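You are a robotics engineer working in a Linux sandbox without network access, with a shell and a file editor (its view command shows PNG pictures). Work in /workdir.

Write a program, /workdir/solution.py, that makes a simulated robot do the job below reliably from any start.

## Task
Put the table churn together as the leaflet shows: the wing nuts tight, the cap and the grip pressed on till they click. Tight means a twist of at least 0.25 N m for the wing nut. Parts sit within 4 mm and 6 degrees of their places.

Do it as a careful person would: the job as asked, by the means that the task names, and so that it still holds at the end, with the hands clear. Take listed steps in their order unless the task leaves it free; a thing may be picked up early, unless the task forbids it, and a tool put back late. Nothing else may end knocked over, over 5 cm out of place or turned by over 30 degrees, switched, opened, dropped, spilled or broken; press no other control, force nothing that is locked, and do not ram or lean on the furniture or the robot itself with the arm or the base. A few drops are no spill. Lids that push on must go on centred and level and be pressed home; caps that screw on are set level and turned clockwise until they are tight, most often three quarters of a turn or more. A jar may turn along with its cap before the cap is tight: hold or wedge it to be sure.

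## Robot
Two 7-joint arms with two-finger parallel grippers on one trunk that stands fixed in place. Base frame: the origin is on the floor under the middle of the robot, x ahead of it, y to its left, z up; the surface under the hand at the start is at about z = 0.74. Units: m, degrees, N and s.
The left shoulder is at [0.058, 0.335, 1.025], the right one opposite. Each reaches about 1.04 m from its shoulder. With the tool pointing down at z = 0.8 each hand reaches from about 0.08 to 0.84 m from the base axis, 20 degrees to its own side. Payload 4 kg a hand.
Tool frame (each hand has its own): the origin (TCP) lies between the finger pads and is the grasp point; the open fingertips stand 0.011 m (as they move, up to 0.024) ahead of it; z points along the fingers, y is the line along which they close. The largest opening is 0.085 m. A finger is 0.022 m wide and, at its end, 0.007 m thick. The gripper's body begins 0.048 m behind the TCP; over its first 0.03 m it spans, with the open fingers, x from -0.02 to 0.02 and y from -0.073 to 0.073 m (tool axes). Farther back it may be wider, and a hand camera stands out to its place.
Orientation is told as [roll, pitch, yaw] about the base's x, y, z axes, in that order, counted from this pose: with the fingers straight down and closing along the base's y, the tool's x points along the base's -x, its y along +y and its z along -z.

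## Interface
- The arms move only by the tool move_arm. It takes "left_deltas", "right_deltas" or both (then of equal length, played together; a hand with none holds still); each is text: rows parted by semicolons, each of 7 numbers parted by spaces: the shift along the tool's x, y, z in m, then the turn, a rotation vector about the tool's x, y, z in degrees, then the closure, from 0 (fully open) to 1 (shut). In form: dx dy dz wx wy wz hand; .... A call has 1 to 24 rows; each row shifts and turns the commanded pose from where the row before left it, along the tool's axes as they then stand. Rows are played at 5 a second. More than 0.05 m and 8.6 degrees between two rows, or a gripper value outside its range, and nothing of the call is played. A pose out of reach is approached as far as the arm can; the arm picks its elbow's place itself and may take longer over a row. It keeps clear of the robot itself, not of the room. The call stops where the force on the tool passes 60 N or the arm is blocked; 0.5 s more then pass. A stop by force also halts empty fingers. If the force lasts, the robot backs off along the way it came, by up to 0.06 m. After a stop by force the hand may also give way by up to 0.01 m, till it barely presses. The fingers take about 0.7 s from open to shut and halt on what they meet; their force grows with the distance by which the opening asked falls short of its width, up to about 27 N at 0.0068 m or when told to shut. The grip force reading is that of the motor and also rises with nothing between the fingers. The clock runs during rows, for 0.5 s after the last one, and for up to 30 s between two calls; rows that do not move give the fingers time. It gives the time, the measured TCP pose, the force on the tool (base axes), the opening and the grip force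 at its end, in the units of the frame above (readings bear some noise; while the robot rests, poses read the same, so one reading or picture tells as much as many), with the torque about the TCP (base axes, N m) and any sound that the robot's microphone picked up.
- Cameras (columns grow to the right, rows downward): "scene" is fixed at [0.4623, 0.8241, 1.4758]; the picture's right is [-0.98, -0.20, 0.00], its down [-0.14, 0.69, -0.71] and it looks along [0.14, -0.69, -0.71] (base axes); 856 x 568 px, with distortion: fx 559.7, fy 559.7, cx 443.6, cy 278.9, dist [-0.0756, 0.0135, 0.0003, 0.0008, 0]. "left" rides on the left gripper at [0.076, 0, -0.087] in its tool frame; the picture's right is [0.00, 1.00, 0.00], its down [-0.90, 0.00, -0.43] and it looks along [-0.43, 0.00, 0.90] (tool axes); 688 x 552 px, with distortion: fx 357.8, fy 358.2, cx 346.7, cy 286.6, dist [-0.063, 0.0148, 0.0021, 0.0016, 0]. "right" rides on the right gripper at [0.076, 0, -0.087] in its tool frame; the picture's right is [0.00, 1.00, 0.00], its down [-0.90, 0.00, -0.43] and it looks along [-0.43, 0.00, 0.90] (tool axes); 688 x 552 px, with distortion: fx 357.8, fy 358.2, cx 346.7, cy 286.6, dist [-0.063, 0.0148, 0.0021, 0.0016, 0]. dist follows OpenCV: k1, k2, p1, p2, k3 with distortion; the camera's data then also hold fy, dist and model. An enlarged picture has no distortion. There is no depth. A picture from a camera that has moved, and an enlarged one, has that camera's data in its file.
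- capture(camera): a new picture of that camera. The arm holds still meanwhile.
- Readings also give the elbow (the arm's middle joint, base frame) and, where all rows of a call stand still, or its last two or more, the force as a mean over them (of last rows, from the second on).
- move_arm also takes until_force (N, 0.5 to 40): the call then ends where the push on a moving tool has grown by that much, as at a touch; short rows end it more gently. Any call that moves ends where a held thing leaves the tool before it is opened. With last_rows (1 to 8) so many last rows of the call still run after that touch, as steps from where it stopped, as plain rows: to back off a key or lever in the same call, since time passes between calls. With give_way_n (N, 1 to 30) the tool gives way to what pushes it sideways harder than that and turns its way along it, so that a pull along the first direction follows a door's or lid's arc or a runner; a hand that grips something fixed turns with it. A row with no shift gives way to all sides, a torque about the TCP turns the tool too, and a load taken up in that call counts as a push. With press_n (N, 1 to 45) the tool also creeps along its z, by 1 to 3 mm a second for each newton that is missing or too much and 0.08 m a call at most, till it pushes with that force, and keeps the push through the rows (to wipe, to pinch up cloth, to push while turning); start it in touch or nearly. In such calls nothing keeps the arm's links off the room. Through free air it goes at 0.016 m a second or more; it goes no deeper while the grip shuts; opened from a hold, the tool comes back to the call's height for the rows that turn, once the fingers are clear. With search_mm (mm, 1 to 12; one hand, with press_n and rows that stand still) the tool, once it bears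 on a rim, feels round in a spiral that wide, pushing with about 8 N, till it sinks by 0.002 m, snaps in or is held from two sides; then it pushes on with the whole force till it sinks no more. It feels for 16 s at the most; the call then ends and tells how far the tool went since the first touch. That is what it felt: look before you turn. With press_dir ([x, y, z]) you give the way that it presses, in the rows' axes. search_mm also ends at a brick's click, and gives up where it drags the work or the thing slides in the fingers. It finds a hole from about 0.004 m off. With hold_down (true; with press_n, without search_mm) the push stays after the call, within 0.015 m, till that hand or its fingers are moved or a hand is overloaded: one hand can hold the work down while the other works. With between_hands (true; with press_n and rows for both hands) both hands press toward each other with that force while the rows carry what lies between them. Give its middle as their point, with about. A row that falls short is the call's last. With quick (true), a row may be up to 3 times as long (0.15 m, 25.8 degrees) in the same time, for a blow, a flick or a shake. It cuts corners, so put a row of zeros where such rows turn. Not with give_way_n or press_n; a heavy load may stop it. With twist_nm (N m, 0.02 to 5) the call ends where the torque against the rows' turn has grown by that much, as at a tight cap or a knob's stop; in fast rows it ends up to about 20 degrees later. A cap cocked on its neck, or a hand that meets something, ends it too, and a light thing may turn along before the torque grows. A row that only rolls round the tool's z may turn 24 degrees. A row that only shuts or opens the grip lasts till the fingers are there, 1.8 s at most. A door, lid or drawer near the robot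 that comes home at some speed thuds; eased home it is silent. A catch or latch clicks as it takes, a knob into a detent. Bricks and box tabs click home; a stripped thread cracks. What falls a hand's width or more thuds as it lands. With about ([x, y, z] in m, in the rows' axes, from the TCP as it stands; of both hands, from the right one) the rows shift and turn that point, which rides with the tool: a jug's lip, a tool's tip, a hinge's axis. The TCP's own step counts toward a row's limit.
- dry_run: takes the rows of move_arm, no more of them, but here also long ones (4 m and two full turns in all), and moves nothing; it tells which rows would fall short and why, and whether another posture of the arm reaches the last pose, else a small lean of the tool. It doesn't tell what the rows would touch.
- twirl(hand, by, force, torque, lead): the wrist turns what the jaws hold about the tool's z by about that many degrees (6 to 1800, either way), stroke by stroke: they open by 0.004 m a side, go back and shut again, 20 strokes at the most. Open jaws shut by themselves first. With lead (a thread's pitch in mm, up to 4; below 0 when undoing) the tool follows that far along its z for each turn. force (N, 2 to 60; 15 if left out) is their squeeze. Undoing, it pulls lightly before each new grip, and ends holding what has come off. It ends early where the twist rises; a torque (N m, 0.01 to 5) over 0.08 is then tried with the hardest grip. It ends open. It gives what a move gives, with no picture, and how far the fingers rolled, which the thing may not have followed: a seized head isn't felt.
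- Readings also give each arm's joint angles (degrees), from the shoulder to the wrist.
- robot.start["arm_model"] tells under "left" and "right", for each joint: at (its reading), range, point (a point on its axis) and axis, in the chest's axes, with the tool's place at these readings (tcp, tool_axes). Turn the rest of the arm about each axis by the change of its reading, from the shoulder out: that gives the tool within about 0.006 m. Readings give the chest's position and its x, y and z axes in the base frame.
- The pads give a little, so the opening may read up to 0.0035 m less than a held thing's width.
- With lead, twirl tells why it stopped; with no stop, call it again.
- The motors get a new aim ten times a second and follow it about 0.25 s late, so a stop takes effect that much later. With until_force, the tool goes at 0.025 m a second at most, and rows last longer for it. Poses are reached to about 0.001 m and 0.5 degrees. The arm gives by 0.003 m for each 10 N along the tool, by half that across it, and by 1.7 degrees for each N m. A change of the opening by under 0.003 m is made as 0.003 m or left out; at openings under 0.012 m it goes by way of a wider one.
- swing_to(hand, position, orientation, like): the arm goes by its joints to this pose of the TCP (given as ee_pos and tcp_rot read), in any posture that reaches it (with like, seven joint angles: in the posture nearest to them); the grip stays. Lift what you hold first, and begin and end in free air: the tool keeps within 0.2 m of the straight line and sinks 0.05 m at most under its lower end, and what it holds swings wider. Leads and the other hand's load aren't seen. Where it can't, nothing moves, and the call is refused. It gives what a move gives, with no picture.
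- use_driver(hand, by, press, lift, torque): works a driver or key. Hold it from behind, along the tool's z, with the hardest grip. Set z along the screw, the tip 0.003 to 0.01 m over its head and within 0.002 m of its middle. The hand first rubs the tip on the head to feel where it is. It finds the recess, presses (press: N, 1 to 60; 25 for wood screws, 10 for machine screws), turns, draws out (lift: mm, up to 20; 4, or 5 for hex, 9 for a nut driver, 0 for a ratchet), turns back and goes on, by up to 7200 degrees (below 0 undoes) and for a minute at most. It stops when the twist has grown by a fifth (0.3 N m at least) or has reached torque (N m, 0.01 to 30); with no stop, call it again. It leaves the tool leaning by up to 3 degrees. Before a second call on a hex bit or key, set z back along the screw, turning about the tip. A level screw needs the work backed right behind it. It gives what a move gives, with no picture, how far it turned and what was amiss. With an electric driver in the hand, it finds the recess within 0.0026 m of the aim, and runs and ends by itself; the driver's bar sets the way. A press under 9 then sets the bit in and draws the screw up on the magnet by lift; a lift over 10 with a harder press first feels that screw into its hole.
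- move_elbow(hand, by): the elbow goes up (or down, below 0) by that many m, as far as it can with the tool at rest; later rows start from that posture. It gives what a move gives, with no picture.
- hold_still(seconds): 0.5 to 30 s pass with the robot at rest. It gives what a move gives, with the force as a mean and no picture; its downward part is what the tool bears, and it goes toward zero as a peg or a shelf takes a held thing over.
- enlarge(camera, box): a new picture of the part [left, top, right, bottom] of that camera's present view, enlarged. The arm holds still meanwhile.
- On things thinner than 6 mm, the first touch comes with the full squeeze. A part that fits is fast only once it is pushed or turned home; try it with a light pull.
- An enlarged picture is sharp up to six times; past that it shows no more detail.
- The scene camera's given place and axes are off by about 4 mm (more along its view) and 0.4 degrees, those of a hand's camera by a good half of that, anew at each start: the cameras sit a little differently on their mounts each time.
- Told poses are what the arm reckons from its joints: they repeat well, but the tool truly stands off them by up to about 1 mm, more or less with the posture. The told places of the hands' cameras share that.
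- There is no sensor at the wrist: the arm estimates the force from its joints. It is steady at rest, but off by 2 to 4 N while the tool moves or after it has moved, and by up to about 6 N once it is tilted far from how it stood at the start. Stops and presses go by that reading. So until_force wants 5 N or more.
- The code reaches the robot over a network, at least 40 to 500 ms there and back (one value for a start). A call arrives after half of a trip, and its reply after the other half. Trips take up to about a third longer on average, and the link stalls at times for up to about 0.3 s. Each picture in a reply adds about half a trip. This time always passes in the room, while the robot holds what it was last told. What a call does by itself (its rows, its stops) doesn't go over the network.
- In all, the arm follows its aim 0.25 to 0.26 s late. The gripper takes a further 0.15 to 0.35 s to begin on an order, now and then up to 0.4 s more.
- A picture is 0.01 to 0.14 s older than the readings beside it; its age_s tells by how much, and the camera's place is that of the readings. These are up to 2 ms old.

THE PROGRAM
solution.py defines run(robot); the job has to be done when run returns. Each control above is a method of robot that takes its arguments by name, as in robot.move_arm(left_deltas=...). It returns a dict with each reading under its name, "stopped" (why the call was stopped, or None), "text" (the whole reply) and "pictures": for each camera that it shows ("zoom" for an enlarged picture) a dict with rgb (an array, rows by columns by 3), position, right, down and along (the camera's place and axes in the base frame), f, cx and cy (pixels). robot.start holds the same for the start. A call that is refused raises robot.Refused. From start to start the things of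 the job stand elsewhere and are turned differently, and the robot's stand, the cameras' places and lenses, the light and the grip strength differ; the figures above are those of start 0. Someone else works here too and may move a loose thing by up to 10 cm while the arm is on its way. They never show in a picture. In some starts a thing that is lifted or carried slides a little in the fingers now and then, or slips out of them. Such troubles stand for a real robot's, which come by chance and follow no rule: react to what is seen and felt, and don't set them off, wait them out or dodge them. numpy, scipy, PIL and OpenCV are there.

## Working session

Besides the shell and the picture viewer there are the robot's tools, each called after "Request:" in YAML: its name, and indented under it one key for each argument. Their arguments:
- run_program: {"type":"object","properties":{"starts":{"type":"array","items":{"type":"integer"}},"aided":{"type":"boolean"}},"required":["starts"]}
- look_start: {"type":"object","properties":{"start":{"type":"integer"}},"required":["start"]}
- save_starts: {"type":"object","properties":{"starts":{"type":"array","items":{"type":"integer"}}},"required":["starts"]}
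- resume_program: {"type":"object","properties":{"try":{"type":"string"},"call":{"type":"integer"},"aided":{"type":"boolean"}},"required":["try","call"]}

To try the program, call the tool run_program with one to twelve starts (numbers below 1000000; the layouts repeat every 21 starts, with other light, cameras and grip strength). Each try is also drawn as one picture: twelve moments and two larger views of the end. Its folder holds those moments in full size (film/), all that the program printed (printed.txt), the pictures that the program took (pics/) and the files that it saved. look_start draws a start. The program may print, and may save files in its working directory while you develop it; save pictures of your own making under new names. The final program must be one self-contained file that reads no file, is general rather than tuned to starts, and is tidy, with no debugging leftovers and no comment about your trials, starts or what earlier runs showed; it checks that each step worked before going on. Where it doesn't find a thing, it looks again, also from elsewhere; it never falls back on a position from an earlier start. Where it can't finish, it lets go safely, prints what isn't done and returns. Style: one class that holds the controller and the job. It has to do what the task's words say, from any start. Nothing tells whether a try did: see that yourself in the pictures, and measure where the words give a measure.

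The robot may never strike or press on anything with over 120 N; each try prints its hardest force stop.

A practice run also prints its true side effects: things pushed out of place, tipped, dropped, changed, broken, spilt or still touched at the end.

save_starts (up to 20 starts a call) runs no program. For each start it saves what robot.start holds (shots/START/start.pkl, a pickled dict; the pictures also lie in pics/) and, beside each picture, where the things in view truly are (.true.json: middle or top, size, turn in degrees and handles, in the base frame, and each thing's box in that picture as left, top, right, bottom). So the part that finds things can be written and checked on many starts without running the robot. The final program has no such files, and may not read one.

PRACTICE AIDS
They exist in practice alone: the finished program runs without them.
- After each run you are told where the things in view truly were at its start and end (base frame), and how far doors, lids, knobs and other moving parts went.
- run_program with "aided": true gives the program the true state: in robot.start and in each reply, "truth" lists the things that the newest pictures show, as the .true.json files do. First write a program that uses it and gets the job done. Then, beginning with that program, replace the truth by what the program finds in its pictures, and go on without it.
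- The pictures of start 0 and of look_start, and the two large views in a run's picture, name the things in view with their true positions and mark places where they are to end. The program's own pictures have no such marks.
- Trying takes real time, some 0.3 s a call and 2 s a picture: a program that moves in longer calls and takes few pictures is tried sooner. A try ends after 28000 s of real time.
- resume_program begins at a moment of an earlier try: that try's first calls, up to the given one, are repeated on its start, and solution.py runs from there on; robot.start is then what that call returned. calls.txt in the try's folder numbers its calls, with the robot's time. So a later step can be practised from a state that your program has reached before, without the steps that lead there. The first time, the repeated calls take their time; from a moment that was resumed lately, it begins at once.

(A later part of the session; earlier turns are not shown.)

```bash
cd /workdir; wc -l src/*.py dev/hooks.py; ls runs/018_start3 | head -30; grep -n -E '===|STOP|Trouble|lower|HEARD' runs/018_start3/printed.txt | head -80
```

```text
  147 src/a_geometry.py
   89 src/b_parts.py
  253 src/c_vision.py
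  718 src/d_job.py
   73 dev/hooks.py
 1280 total
calls.txt
f001.jpg
f001.pkl
f002.jpg
f002.pkl
f003.jpg
f003.pkl
f004.jpg
f004.pkl
f005.jpg
f005.pkl
f006.jpg
f006.pkl
f007.jpg
f007.pkl
f008.jpg
f008.pkl
f009.jpg
f009.pkl
f010.jpg
f010.pkl
f011.jpg
f011.pkl
f012.jpg
f012.pkl
f013.jpg
f013.pkl
f014.jpg
f014.pkl
f015.jpg
1:   0.0 ===  survey real 0 cpu 1
21:  36.9 ===  bring_tub_near real 44 cpu 21
25:  58.8   lower from [ 0.1  0.  88.9] to [0.5 0.1 1. ] tcp [499.  -22.4 853.1] y118.9 l0.2 F [-1.3 -4.   2.1] Mz 0.04 o 40.3 J [34, 44, -7, 76, 6, 58, 17]
28:  71.0 ===  park left real 67 cpu 22
29:  75.4 ===  calibrate_camera right real 69 cpu 22
36:  93.7 ===  park right real 84 cpu 24
37: 101.8 ===  calibrate_camera left real 88 cpu 24
44: 120.0 ===  fit can real 104 cpu 26
48: 141.9   lower from [ 0.  -0.4 48.2] to [-0.2  0.7 -0. ] tcp [593.9 432.8 844.4] y15.7 l0.3 F [-1.6 -1.1  1.6] Mz -0.02 o 29.5 J [-26, 45, -26, 81, 22, 57, 158]
52:Trouble: the can does not sit in the fingers as it should
53: 154.2   STOP stopped in row 7 (left hand): the force on the tool changed by as much as was asked; the commanded pose now li
54: 156.3   lower from [-1.8  1.7 28.8] to [0.6 0.  6.6] tcp [594.7 432.1 845. ] y15.4 l0.2 F [-2.2 -2.3  1.9] Mz 0.11 o 4.0 J [-25, 46, -27, 80, 22, 58, 158]
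58: 171.8   lower from [ 0.4 -0.1 48. ] to [ 0.1 -0.1  0.1] tcp [596.4 432.6 844.6] y14.4 l0.1 F [-0.5 -2.2  2.5] Mz 0.07 o 30.4 J [-26, 46, -28, 80, 23, 58, 158]
60: 174.4   STOP stopped in row 5 (left hand): the held thing left the tool; the commanded pose is now the measured one
61:Trouble: the left arm stopped: stopped in row 5 (left hand): the held thing left the tool; the commanded pose is now the measured one
65: 194.6   lower from [ 0.3 -0.2 47.5] to [ 0.7 -0.2 -0.5] tcp [616.8 361.8 844.3] y14.5 l0.3 F [-0.7 -3.   2.2] Mz -0.02 o 30.1 J [-18, 48, -28, 77, 24, 60, 151]
70: 206.3   STOP stopped in row 8 (left hand): the force on the tool changed by as much as was asked; the commanded pose now li
71: 210.3   lower from [ 0.   0.2 31.4] to [ 0.3 -0.5  2.5] tcp [596.3  -7.2 854.6] y72.1 l0.5 F [ 0.2 -2.3  4.3] Mz -0.03 o 4.0 J [24, 55, -18, 56, 15, 70, 67]
76: 217.2 ===  fit dasher real 187 cpu 30
80: 232.8   lower from [ 0.   0.1 75.5] to [-0.4 -0.4  0.2] tcp [553.5 280.2 876. ] y32.9 l0.1 F [-0.4 -2.8  2.8] Mz -0.01 o 40.3 J [-11, 38, -28, 89, 20, 56, 124]
82: 235.4   STOP stopped in row 4 (left hand): the held thing left the tool; the commanded pose is now the measured one
83:Trouble: the left arm stopped: stopped in row 4 (left hand): the held thing left the tool; the commanded pose is now the measured one
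108:Trouble: the dasher is nowhere to be seen
119:Trouble: the dasher is nowhere to be seen
130:Trouble: the dasher is nowhere to be seen
133: 436.0 ===  park left real 416 cpu 118
134: 446.4 ===  park right real 421 cpu 118
```

```bash
cd /workdir; cat src/a_geometry.py src/b_parts.py src/c_vision.py
```

```text
"""Puts the table churn together in the order of its leaflet.

Each part is found by fitting a model of its edges to the hand cameras' pictures. It is measured
again in the fingers, lowered onto its measured place till it is felt, and checked by sight.
"""
from functools import lru_cache
from types import SimpleNamespace as Record

import cv2
import numpy as np
from scipy.spatial import ConvexHull
from scipy.spatial.transform import Rotation


# ---------------------------------------------------------------- poses

def frame(place=(0, 0, 0), yaw=0.0, pitch=0.0, roll=0.0):
    """A 4 x 4 pose from a place and angles in degrees."""
    pose = np.eye(4)
    pose[:3, :3] = Rotation.from_euler("xyz", [roll, pitch, yaw], degrees=True).as_matrix()
    pose[:3, 3] = place
    return pose


def nudge(step):
    """The pose that shifts by step[:3] (m) and turns by the rotation vector step[3:] (rad)."""
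    pose = np.eye(4)
    pose[:3, :3] = Rotation.from_rotvec(step[3:]).as_matrix()
    pose[:3, 3] = step[:3]
    return pose


def carry(pose, points):
    return np.asarray(points) @ pose[:3, :3].T + pose[:3, 3]


def heading(pose):
    """The yaw of a part or a tool, taken from its y axis."""
    return np.degrees(np.arctan2(-pose[0, 1], pose[1, 1]))


def lean(pose):
    """Degrees by which a part's axis is off the vertical."""
    return np.degrees(np.arccos(np.clip(pose[2, 2], -1, 1)))


def raised(pose, height):
    return frame((0, 0, height)) @ pose


def apart(pose, other):
    return np.linalg.norm(pose[:2, 3] - other[:2, 3])


def wrap(angle, period=360):
    return (angle + period / 2) % period - period / 2


def grid(step, *halves):
    axes = [np.arange(-round(half / step), round(half / step) + 1) * step for half in halves]
    return np.stack(np.meshgrid(*axes, indexing="ij"), axis=-1).reshape(-1, len(halves))


inv = np.linalg.inv
DOWN = np.diag([-1.0, 1.0, -1.0, 1.0])


# ---------------------------------------------------------------- shapes

COLOURS = ("red", "blue", "yellow", "brass", "brown", "black", "steel", "wood")


def circle(radius, z, x=0.0, sides=32, start=0.0):
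    angles = np.radians(start) + np.arange(sides) * 2 * np.pi / sides
    return np.c_[x + radius * np.cos(angles), radius * np.sin(angles), np.full(sides, z)]


def edge_rows(a, b, face1, face2):
    """Points along an edge, each with its stretch of the edge and the normals of both faces."""
    count = int(np.ceil(np.linalg.norm(b - a) / 0.003))
    return [np.r_[a + (b - a) * (k + 0.5) / count, (b - a) / count, face1, face2] for k in range(count)]


def solid(colour, corners, bore=0.0):
    """A convex piece (corners in mm). One can look into it within bore mm of its axis."""
    corners = np.asarray(corners, float) / 1000
    hull = ConvexHull(corners)
    normals, rows = hull.equations[:, :3], []
    for face, (ends, neighbours) in enumerate(zip(hull.simplices, hull.neighbors)):
        for k, other in enumerate(neighbours):
            if other > face and normals[face] @ normals[other] < 0.99999:
                rows += edge_rows(*corners[np.delete(ends, k)], normals[face], normals[other])
    planes = np.unique(hull.equations.round(7), axis=0)
    return Record(colour=colour, rows=np.array(rows), corners=corners, planes=planes, bore=bore / 1000)


def lathe(colour, *profile, x=0.0, bore=0.0):
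    """A turned piece from (radius, height) pairs in mm."""
    return solid(colour, np.vstack([circle(radius, z, x) for radius, z in profile]), bore)


def block(colour, xs, ys, zs):
    return solid(colour, [(x, y, z) for x in xs for y in ys for z in zs])


def hole(colour, outline, up=1):
    """The rim of a hole (outline in mm) in a face that looks up or, with up = -1, down."""
    outline, rows = outline / 1000, []
    for a, b in zip(outline, np.roll(outline, -1, axis=0)):
        inward = outline.mean(axis=0) - (a + b) / 2
        rows += edge_rows(a, b, [0, 0, up], inward / np.linalg.norm(inward))
    return Record(colour=colour, rows=np.array(rows), planes=None, bore=0.0)


def shape(*pieces):
    rows = np.vstack([piece.rows for piece in pieces])
    low, high = rows[:, :3].min(axis=0), rows[:, :3].max(axis=0)
    return Record(rows=rows, points=rows[:, :3], middle=(low + high) / 2, size=np.linalg.norm(high - low),
                  colours=np.concatenate([[COLOURS.index(piece.colour)] * len(piece.rows) for piece in pieces]),
                  solids=[piece for piece in pieces if piece.planes is not None])


def hidden(points, eye, bodies):
    """Which points the (shape, pose) bodies hide from the eye."""
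    covered = np.zeros(len(points), bool)
    for model, pose in bodies:
        back = inv(pose)
        start = carry(back, eye)
        rays = carry(back, points) - start
        for piece in model.solids:
            gap = piece.planes[:, :3] @ start + piece.planes[:, 3] + 0.00015
            rate = rays @ piece.planes[:, :3].T
            reach = -gap / np.where(np.abs(rate) < 1e-12, 1e-12, rate)
            enter = np.where(rate < 0, reach, 0).max(axis=1)
            leave = np.where(rate >= 0, reach, 1).min(axis=1)
            entry = start + rays * enter[:, None]
            looks_in = (np.hypot(*entry[:, :2].T) < piece.bore) & (leave >= 1)
            covered |= (enter < np.minimum(leave, 1)) & ~looks_in
    return covered


def plate(colour, corners, height):
    return solid(colour, [(x, y, z) for x, y, *_ in corners for z in (0, height)])


def square(half, z):
    return circle(half * 2 ** 0.5, z, sides=4, start=45)


def fingertip(opening):
    """How far the fingertips stand ahead of the TCP."""
    return 0.024 - 0.013 * ((opening - 0.01) / 0.075) ** 2


@lru_cache(maxsize=None)
def gripper(millimetres):
    """The fingers, their links and the palm in the tool frame, a little oversize."""
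    tip, half = fingertip(millimetres / 1000) * 1000, millimetres / 2
    pieces = [block("black", (-33, 33), (-30, 30), (-85, -63))]
    for side in (1, -1):
        pad = [(x, half + y, tip - z) for x in (-11.8, 11.8) for y, z in ((-0.8, -0.5), (8, -0.5), (14, 16), (14, 40), (-0.8, 40))]
        link = [(x, half + y, tip - z) for x in (-15, 15) for y, z in ((4, 34), (14, 33), (33, 54))]
        link += [(x, y, z) for x in (-21, 21) for y, z in ((half + 1, tip - 46), (4, -72), (half + 34, -80))]
        pieces += [solid("black", np.array(corners) * [1, side, 1]) for corners in (pad, link)]
    return shape(*pieces)


WRIST_AND_CAMERA = shape(lathe("black", (45, -300), (45, -75)), block("black", (40, 102), (-28, 28), (-125, -62)))


# ---------------------------------------------------------------- the churn

def vanes(xs, zs):
    return [block("steel", xs, (-1.9, 1.9), zs), block("steel", (-1.9, 1.9), xs, zs)]


def stud(x, foot):
    return lathe("steel", (4, foot), (4, 167.6), (3, 170), x=x)


SHAFT_END = (solid("steel", np.vstack([square(4.3, 134), square(4.3, 148.5), square(3, 151)])),
             lathe("steel", (3, 151), (3, 161.5), (1.5, 164)))
SHAPES = {
    "tub": shape(lathe("yellow", (72, 0), (81, 115), bore=72), hole("yellow", circle(71.9, 115)),
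                 lathe("steel", (53, 29.3), (53, 29.6), bore=46.5), hole("steel", circle(46.5, 29.6)),
                 *[block("red", (side * 79.2, side * 102.4), (-10.4, 10.4), (74, 142.5)) for side in (1, -1)],
                 stud(93, 142.5), stud(-93, 142.5)),
    "can": shape(lathe("steel", (44.9, 0), (44.9, 105), bore=41.9), hole("steel", circle(41.9, 105))),
    "dasher": shape(lathe("steel", (6, 0), (6, 134)), *SHAFT_END, *vanes((-30.8, 30.8), (0, 12.7)),
                    *vanes((-30.8, 30.8), (36.6, 43.8)), *vanes((-30.8, 30.8), (68.6, 79.8)),
                    *vanes((30.8, 39.8), (0, 79.8)), *vanes((-39.8, -30.8), (0, 79.8))),
    "lid": shape(lathe("blue", (40, 0), (41, 8)), lathe("blue", (46.9, 8), (46.9, 11)),
                 lathe("blue", (14.9, 11), (14.9, 27)), hole("blue", circle(6.9, 27))),
    "bridge": shape(plate("red", [(a * x, b * y) for x, y in ((106, 9), (100, 14), (7, 19.8))
                                  for a in (1, -1) for b in (1, -1)], 14),
                    *[hole("red", circle(radius, 14, x)) for radius, x in ((6.9, 0), (4.75, 93), (4.75, -93))]),
    "nut": shape(lathe("brass", (9, 0), (9, 10.5)), hole("brass", circle(4.4, 10.5)), hole("brass", circle(4.4, 0), -1),
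                 *[solid("brass", [(side * x, y, z) for y in (2, -2) for x, z in
                                   ((7, 2.2), (16.5, 6), (18.9, 19.3), (12.9, 19.3), (7, 10.5))]) for side in (1, -1)]),
    "crank": shape(plate("black", np.vstack([circle(14, 0, sides=12), circle(11, 0, 55, sides=12)]), 15),
                   hole("black", square(4.65, 15)), hole("black", square(4.65, 0), -1),
                   lathe("steel", (4, 15), (4, 42.8), (2.5, 45), x=55)),
    "cap": shape(lathe("blue", (11, 0), (11, 12), (10.2, 14.7), (5, 16))),
    "grip": shape(lathe("brown", (12.5, 0), (12.5, 34.5), (11.5, 40.5), (7.5, 46))),
    "stud": shape(stud(0, 156)),
    "shaft end": shape(*SHAFT_END),
}


def part(model, hand, period, step, seat, width=0.0, tips=0.0, opening=0.0):
    """period: the turn after which it looks the same (0 if round). step: the grid it is sought on.
    seat: its foot above the table when fitted. It is held where it is this wide, with the
    fingertips this far above its foot, and the fingers come down at this opening."""
    return Record(model=SHAPES[model], hand=hand, period=period, step=step, seat=seat,
                  width=width, tips=tips, opening=opening)


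PARTS = {
    "tub": part("tub", "left", 180, 0.006, 0.0),
    "can": part("can", "left", 0, 0.004, 0.014, 0.003, 0.077, 0.03),
    "dasher": part("dasher", "left", 90, 0.004, 0.018, 0.012, 0.108, 0.04),
    "lid": part("lid", "left", 0, 0.005, 0.111, 0.0298, 0.014, 0.055),
    "bridge": part("bridge", "right", 180, 0.005, 0.142, 0.0396, 0.003, 0.062),
    "first nut": part("nut", "right", 180, 0.002, 0.156, 0.018, 0.003, 0.036),
    "second nut": part("nut", "right", 180, 0.002, 0.156, 0.018, 0.003, 0.036),
    "crank": part("crank", "right", 360, 0.003, 0.156, 0.028, 0.003, 0.046),
    "cap": part("cap", "right", 0, 0.003, 0.171, 0.022, 0.004, 0.04),
    "grip": part("grip", "right", 0, 0.003, 0.171, 0.025, 0.02, 0.043),
}
STUD_AT = {"first nut": 0.093, "second nut": -0.093}
CRANK_THROW = 0.055
THREAD_PITCH = 0.0012
TABLE = 0.74
ARM = 0.722
HAND = 0.3095
SIDES = {"left": 1, "right": -1}


# ---------------------------------------------------------------- pictures

def edge_field(image):
    """Per pixel the squared colour gradient as a complex number (twice its angle), and its energy."""
    soft = cv2.GaussianBlur(image, (0, 0), 0.9)
    slope = (cv2.Sobel(soft, cv2.CV_32F, 1, 0) + 1j * cv2.Sobel(soft, cv2.CV_32F, 0, 1)) / 8
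    return (slope ** 2).sum(axis=2), (np.abs(slope) ** 2).sum(axis=2)


def colour_maps(image):
    """How well each pixel fits each of COLOURS, from 0 to 1."""
    hue, saturation, value = cv2.split(cv2.cvtColor(cv2.GaussianBlur(image, (0, 0), 0.7) / 255, cv2.COLOR_RGB2HSV))

    def ramp(values, none, full):
        return np.clip((values - none) / (full - none), 0, 1)

    def tint(middle, width, least):
        off = np.abs((hue - middle + 180) % 360 - 180)
        return ramp(off, width + 6, width) * ramp(saturation, least - 0.18, least)

    return np.stack([tint(3, 11, 0.6), tint(215, 18, 0.55), tint(50, 10, 0.5), tint(39, 7, 0.7), tint(20, 7, 0.62),
                     ramp(value, 0.27, 0.18), ramp(saturation, 0.45, 0.28) * ramp(value, 0.1, 0.17),
                     np.maximum(tint(42, 14, 0.45), tint(48, 14, 0.22) * ramp(value, 0.85, 0.95))])


def make_view(picture, tool, opening):
    """A picture without distortion, with the camera's pose and the gripper that stands in it."""
    rgb = np.ascontiguousarray(picture["rgb"])
    lens = np.array([[picture["f"], 0, picture["cx"]], [0, picture.get("fy", picture["f"]), picture["cy"]], [0, 0, 1]])
    if np.any(picture.get("dist", 0)):
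        rgb = cv2.undistort(rgb, lens, np.array(picture["dist"], float))
    camera = np.eye(4)
    camera[:3] = np.c_[picture["right"], picture["down"], picture["along"], picture["position"]]
    image = rgb.astype(np.float32)
    field = edge_field(image)[0]
    return Record(image=image, lens=lens, tool=tool, mount=inv(tool) @ camera, camera=camera,
                  edges=np.dstack([field.real, field.imag]), bodies=[(gripper(round(opening * 1000)), tool)], levels={})


def mount_frame(view):
    """The tool's axes at the camera's place: the frame in which the camera's mount is corrected."""
    return view.tool @ frame(view.mount[:3, 3])


def correct(view, mount_error):
    pivot = mount_frame(view)
    view.camera = pivot @ nudge(mount_error) @ inv(pivot) @ view.tool @ view.mount
    return view


def project(view, points):
    """Pixels as complex numbers, column + i row."""
    local = (points - view.camera[:3, 3]) @ view.camera[:3, :3] @ view.lens.T
    return (local[..., 0] + 1j * local[..., 1]) / np.maximum(local[..., 2], 1e-3)


def inside(view, pixels, margin=2):
    height, width = view.image.shape[:2]
    return ((pixels.real > margin) & (pixels.real < width - 1 - margin)
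            & (pixels.imag > margin) & (pixels.imag < height - 1 - margin))


def outline(view, model, pose, others=()):
    """The model's edges as they would show: points, pixels, outward normals, weights and colours."""
    points = carry(pose, model.points)
    along, face1, face2 = (model.rows[:, k:k + 3] @ pose[:3, :3].T for k in (3, 6, 9))
    sight = view.camera[:3, 3] - points
    front1, front2 = (face1 * sight).sum(axis=1) > 0, (face2 * sight).sum(axis=1) > 0
    sharp = (face1 * face2).sum(axis=1) < 0.9
    keep = np.flatnonzero((front1 != front2) | (sharp & front1))
    keep = keep[~hidden(points[keep], view.camera[:3, 3], [(model, pose), *others])]
    points, pixels = points[keep], project(view, points[keep])
    stretch = project(view, points + along[keep]) - pixels
    normals = 1j * stretch / (np.abs(stretch) + 1e-9)
    outward = project(view, points + 1e-4 * (face1 + face2)[keep]) - pixels
    normals *= np.where((outward * normals.conj()).real < 0, -1, 1)
    return Record(points=points, pixels=pixels, normals=normals, colours=model.colours[keep],
                  weights=np.minimum(np.abs(stretch), 8) * np.where((front1 != front2)[keep], 1, 0.5))


def pick(record, keep):
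    return Record(**{name: values[keep] for name, values in vars(record).items()})


def edge_offsets(view, seen, reach):
    """How far along each normal the picture's edge lies (pixels), and how clear it is (0 to 1)."""
    steps = np.arange(-reach - 0.5, reach + 0.75, 0.5)
    spots = seen.pixels[:, None] + seen.normals[:, None] * steps
    field = cv2.remap(view.edges, spots.real.astype(np.float32), spots.imag.astype(np.float32), cv2.INTER_LINEAR) @ [1, 1j]
    strength = np.sqrt(np.maximum((field * seen.normals[:, None].conj() ** 2).real, 0))
    middle = strength[:, 1:-1]
    peaks = (middle >= strength[:, :-2]) & (middle >= strength[:, 2:])
    merit = peaks * np.log1p(middle / 2) * np.exp(-(steps[1:-1] / reach) ** 2)
    best, index = merit.argmax(axis=1) + 1, np.arange(len(merit))
    before, top, after = (strength[index, np.clip(best + k, 0, len(steps) - 1)] for k in (-2, 0, 2))
    fraction = np.clip((before - after) / np.minimum(2 * (before + after - 2 * top), -1e-6), -0.5, 0.5)
    return steps[best] + fraction, peaks.any(axis=1) * top ** 2 / (top ** 2 + 2.5 ** 2)


def slopes(view, seen, pivot):
    """Pixels that each edge point moves along its normal per unit shift and turn of the pivot frame."""
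    axes, arms = pivot[:3, :3], seen.points - pivot[:3, 3]
    per_shift = np.stack([((project(view, seen.points + 1e-5 * axis) - seen.pixels) * seen.normals.conj()).real / 1e-5
                          for axis in np.eye(3)], axis=1)
    return np.c_[per_shift @ axes, np.cross(arms, per_shift) @ axes]


def level(view, shrink):
    """The view shrunk by a whole factor, with its colours and a broad edge field for searching."""
    if shrink not in view.levels:
        image = cv2.resize(view.image, None, fx=1 / shrink, fy=1 / shrink, interpolation=cv2.INTER_AREA)
        lens = np.array([[1, 0, 0.5 - shrink / 2], [0, 1, 0.5 - shrink / 2], [0, 0, shrink]]) @ view.lens / shrink
        field, energy = edge_field(image)
        real, imag, energy = (cv2.GaussianBlur(plane, (0, 0), 1.1) for plane in (field.real, field.imag, energy))
        small = Record(image=image, lens=lens, camera=view.camera, edges=(real + 1j * imag) / (energy + 6))
        free = np.zeros(image.shape[:2], np.uint8)
        free[1:-1, 1:-1] = 1
        for model, pose in view.bodies:
            for piece in model.solids:
                pixels = project(small, carry(pose, piece.corners))
                cv2.fillConvexPoly(free, cv2.convexHull(np.c_[pixels.real, pixels.imag].round().astype(np.int32)), 0)
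        small.colours = colour_maps(image) * free
        view.levels[shrink] = small
    view.levels[shrink].camera = view.camera
    return view.levels[shrink]


def lookup(view, pixels):
    height, width = view.image.shape[:2]
    return (np.clip(pixels.imag + 0.5, 0, height - 1).astype(int), np.clip(pixels.real + 0.5, 0, width - 1).astype(int))


def pixels_per_metre(view, point):
    return view.lens[0, 0] / max((point - view.camera[:3, 3]) @ view.camera[:3, 2], 0.03)


def visible(view, model, pose, others):
    seen = outline(view, model, pose, [*view.bodies, *others])
    return pick(seen, inside(view, seen.pixels, 4))


def best_match(view, model, poses, shifts, step, others=None):
    """(score, pose) of the shifted pose whose edges best lie on picture edges of the right colour.

    With others (bodies that may hide it), only what is in sight at the unshifted pose counts."""
    small = level(view, max(1, round(step * pixels_per_metre(view, carry(poses[0], model.middle)) / 2.5)))
    best = (0.0, poses[0])
    for pose in poses:
        seen = outline(view, model, pose) if others is None else visible(view, model, pose, others)
        if len(seen.points) < 12:
            continue
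        total = np.cumsum(seen.weights)
        seen = pick(seen, np.searchsorted(total, (np.arange(90) + 0.5) / 90 * total[-1]))
        pixels = project(small, seen.points + shifts[:, None])
        colour = small.colours[(seen.colours, *lookup(small, pixels - 1.5 * seen.normals))]
        edge = (small.edges[lookup(small, pixels)] * seen.normals.conj() ** 2).real
        scores = (colour * np.maximum(edge, 0)).mean(axis=1)
        if scores.max() > best[0]:
            best = (scores.max(), frame(shifts[scores.argmax()]) @ pose)
    return best


def residuals(view, model, pose, reach, others=()):
    """The visible edge points, how far off (pixels) the picture's edges lie, and the weight of each."""
    seen = visible(view, model, pose, others)
    if not len(seen.points):
        return seen, np.zeros(0), np.zeros(0)
    reach = max(2, round(reach * pixels_per_metre(view, seen.points.mean(axis=0))))
    offsets, clear = edge_offsets(view, seen, reach)
    return seen, offsets, seen.weights / 8 * clear / (1 + (offsets / (0.35 * reach)) ** 2) ** 2


def refine(view, model, pose, pivot, leeway, others=()):
    """The pose at which the model's edges lie on the picture's.

    leeway tells how far it may plausibly move along (mm) and about (degrees) the pivot's axes."""
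    stiffness, moved, start = 1 / np.r_[np.divide(leeway[:3], 1000), np.radians(leeway[3:])] ** 2, np.zeros(6), pose
    for reach in (0.003, 0.002, 0.0015, 0.001, 0.0007, 0.0005):
        seen, offsets, weights = residuals(view, model, pose, reach, others)
        rates = slopes(view, seen, pivot)
        moved += np.linalg.solve(np.diag(stiffness) + rates.T @ (rates * weights[:, None]),
                                 rates.T @ (weights * offsets) - stiffness * moved)
        pose = pivot @ nudge(moved) @ inv(pivot) @ start
    return pose


def support(view, model, pose, others=()):
    """The share of the model's visible edges that the picture shows in place and in colour."""
    seen = visible(view, model, pose, others)
    if len(seen.points) < 12:
        return 0.0
    near = max(1.0, 0.0004 * pixels_per_metre(view, seen.points.mean(axis=0)))
    offsets, clear = edge_offsets(view, seen, round(near) + 1)
    full = level(view, 1)
    colour = full.colours[(seen.colours, *lookup(full, seen.pixels - (near + 0.7) * seen.normals))]
    return float(np.average(clear * (np.abs(offsets) < near) * np.sqrt(colour), weights=seen.weights))


def settle(view, model, pose, pivot, span, leeway, others=()):
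    """(support, pose) of the best fit near a pose; span is the range tried along (mm) and about (degrees)
    the pivot's axes before the pose is refined."""
    step = 0.0015
    turn_step = np.degrees(5 * step / model.size)
    poses = [pivot @ nudge(np.r_[0, 0, 0, np.radians(turn)]) @ inv(pivot) @ pose for turn in grid(turn_step, *span[3:])]
    shifts = grid(step, *np.divide(span[:3], 1000)) @ pivot[:3, :3].T
    fits = []
    for start in (pose, best_match(view, model, poses, shifts, step, others)[1]):
        fitted = refine(view, model, start, start @ inv(pose) @ pivot, leeway, others)
        fits.append((support(view, model, fitted, others), fitted))
    return max(fits, key=lambda fit: fit[0])


def search(view, model, rests, step, places):
    """(support, pose) of the likeliest of the places for a part, the best first.

    rests are the ways it may lie, as poses with its middle above the origin."""
    small, found = level(view, 2), []
    pixels = project(small, places + [0, 0, carry(rests[0], model.middle)[2]])
    spread = max(3, round(0.4 * model.size * pixels_per_metre(small, places.mean(axis=0))))
    presence = cv2.blur(small.colours[model.colours[0]], (spread, spread))
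    places = places[inside(small, pixels) & (presence[lookup(small, pixels)] > 0.15)]
    cells = np.round(places[:, :2] / 0.1)
    for cell in np.unique(cells, axis=0):
        here = places[(cells == cell).all(axis=1)]
        centre = here.mean(axis=0)
        found.append(best_match(view, model, [frame(centre) @ rest for rest in rests], here - centre, step))
    fits = []
    for score, pose in sorted(found, key=lambda entry: -entry[0])[:4]:
        span = (step * 1000, step * 1000, 0, 0, 0, 0)
        share, pose = settle(view, model, pose, frame(carry(pose, model.middle)), span, (9, 9, 1.5, 0.01, 0.01, 9))
        shown = len(visible(view, model, pose, ()).points) / max(1, len(outline(view, model, pose).points))
        fits.append((share * min(1.0, shown / 0.7), pose))
    return sorted(fits, key=lambda fit: -fit[0])


def calibrate(views, model, poses):
    """The error of the camera's mount and the model's pose, from views of it with the tool at several turns."""
    turns = np.vstack([np.c_[np.eye(2), -view.tool[:2, :2]] for view in views])
    plain = np.linalg.lstsq(turns, np.concatenate([pose[:2, 3] for pose in poses]), rcond=None)[0]
    error = np.r_[plain[2:], np.mean([pose[2, 3] for pose in poses]) - TABLE, 0, 0, 0]
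    pose = frame((*plain[:2], TABLE), heading(poses[0]))
    stiffness = 1 / np.r_[[0.002] * 3, [0.003] * 3, 1, 1, 1] ** 2
    for reach in (0.003, 0.002, 0.002, 0.0015, 0.001, 0.0007, 0.0005):
        normal, pull = np.diag(stiffness), -stiffness * np.r_[error, 0, 0, 0]
        for view in views:
            seen, offsets, weights = residuals(correct(view, error), model, pose, reach)
            rates = np.c_[-slopes(view, seen, mount_frame(view)), slopes(view, seen, pose)[:, [0, 1, 5]]]
            normal, pull = normal + rates.T @ (rates * weights[:, None]), pull + rates.T @ (weights * offsets)
        change = np.linalg.solve(normal, pull)
        error, pose = error + change[:6], pose @ nudge(np.r_[change[6:8], 0, 0, 0, change[8]])
    return error, pose
```

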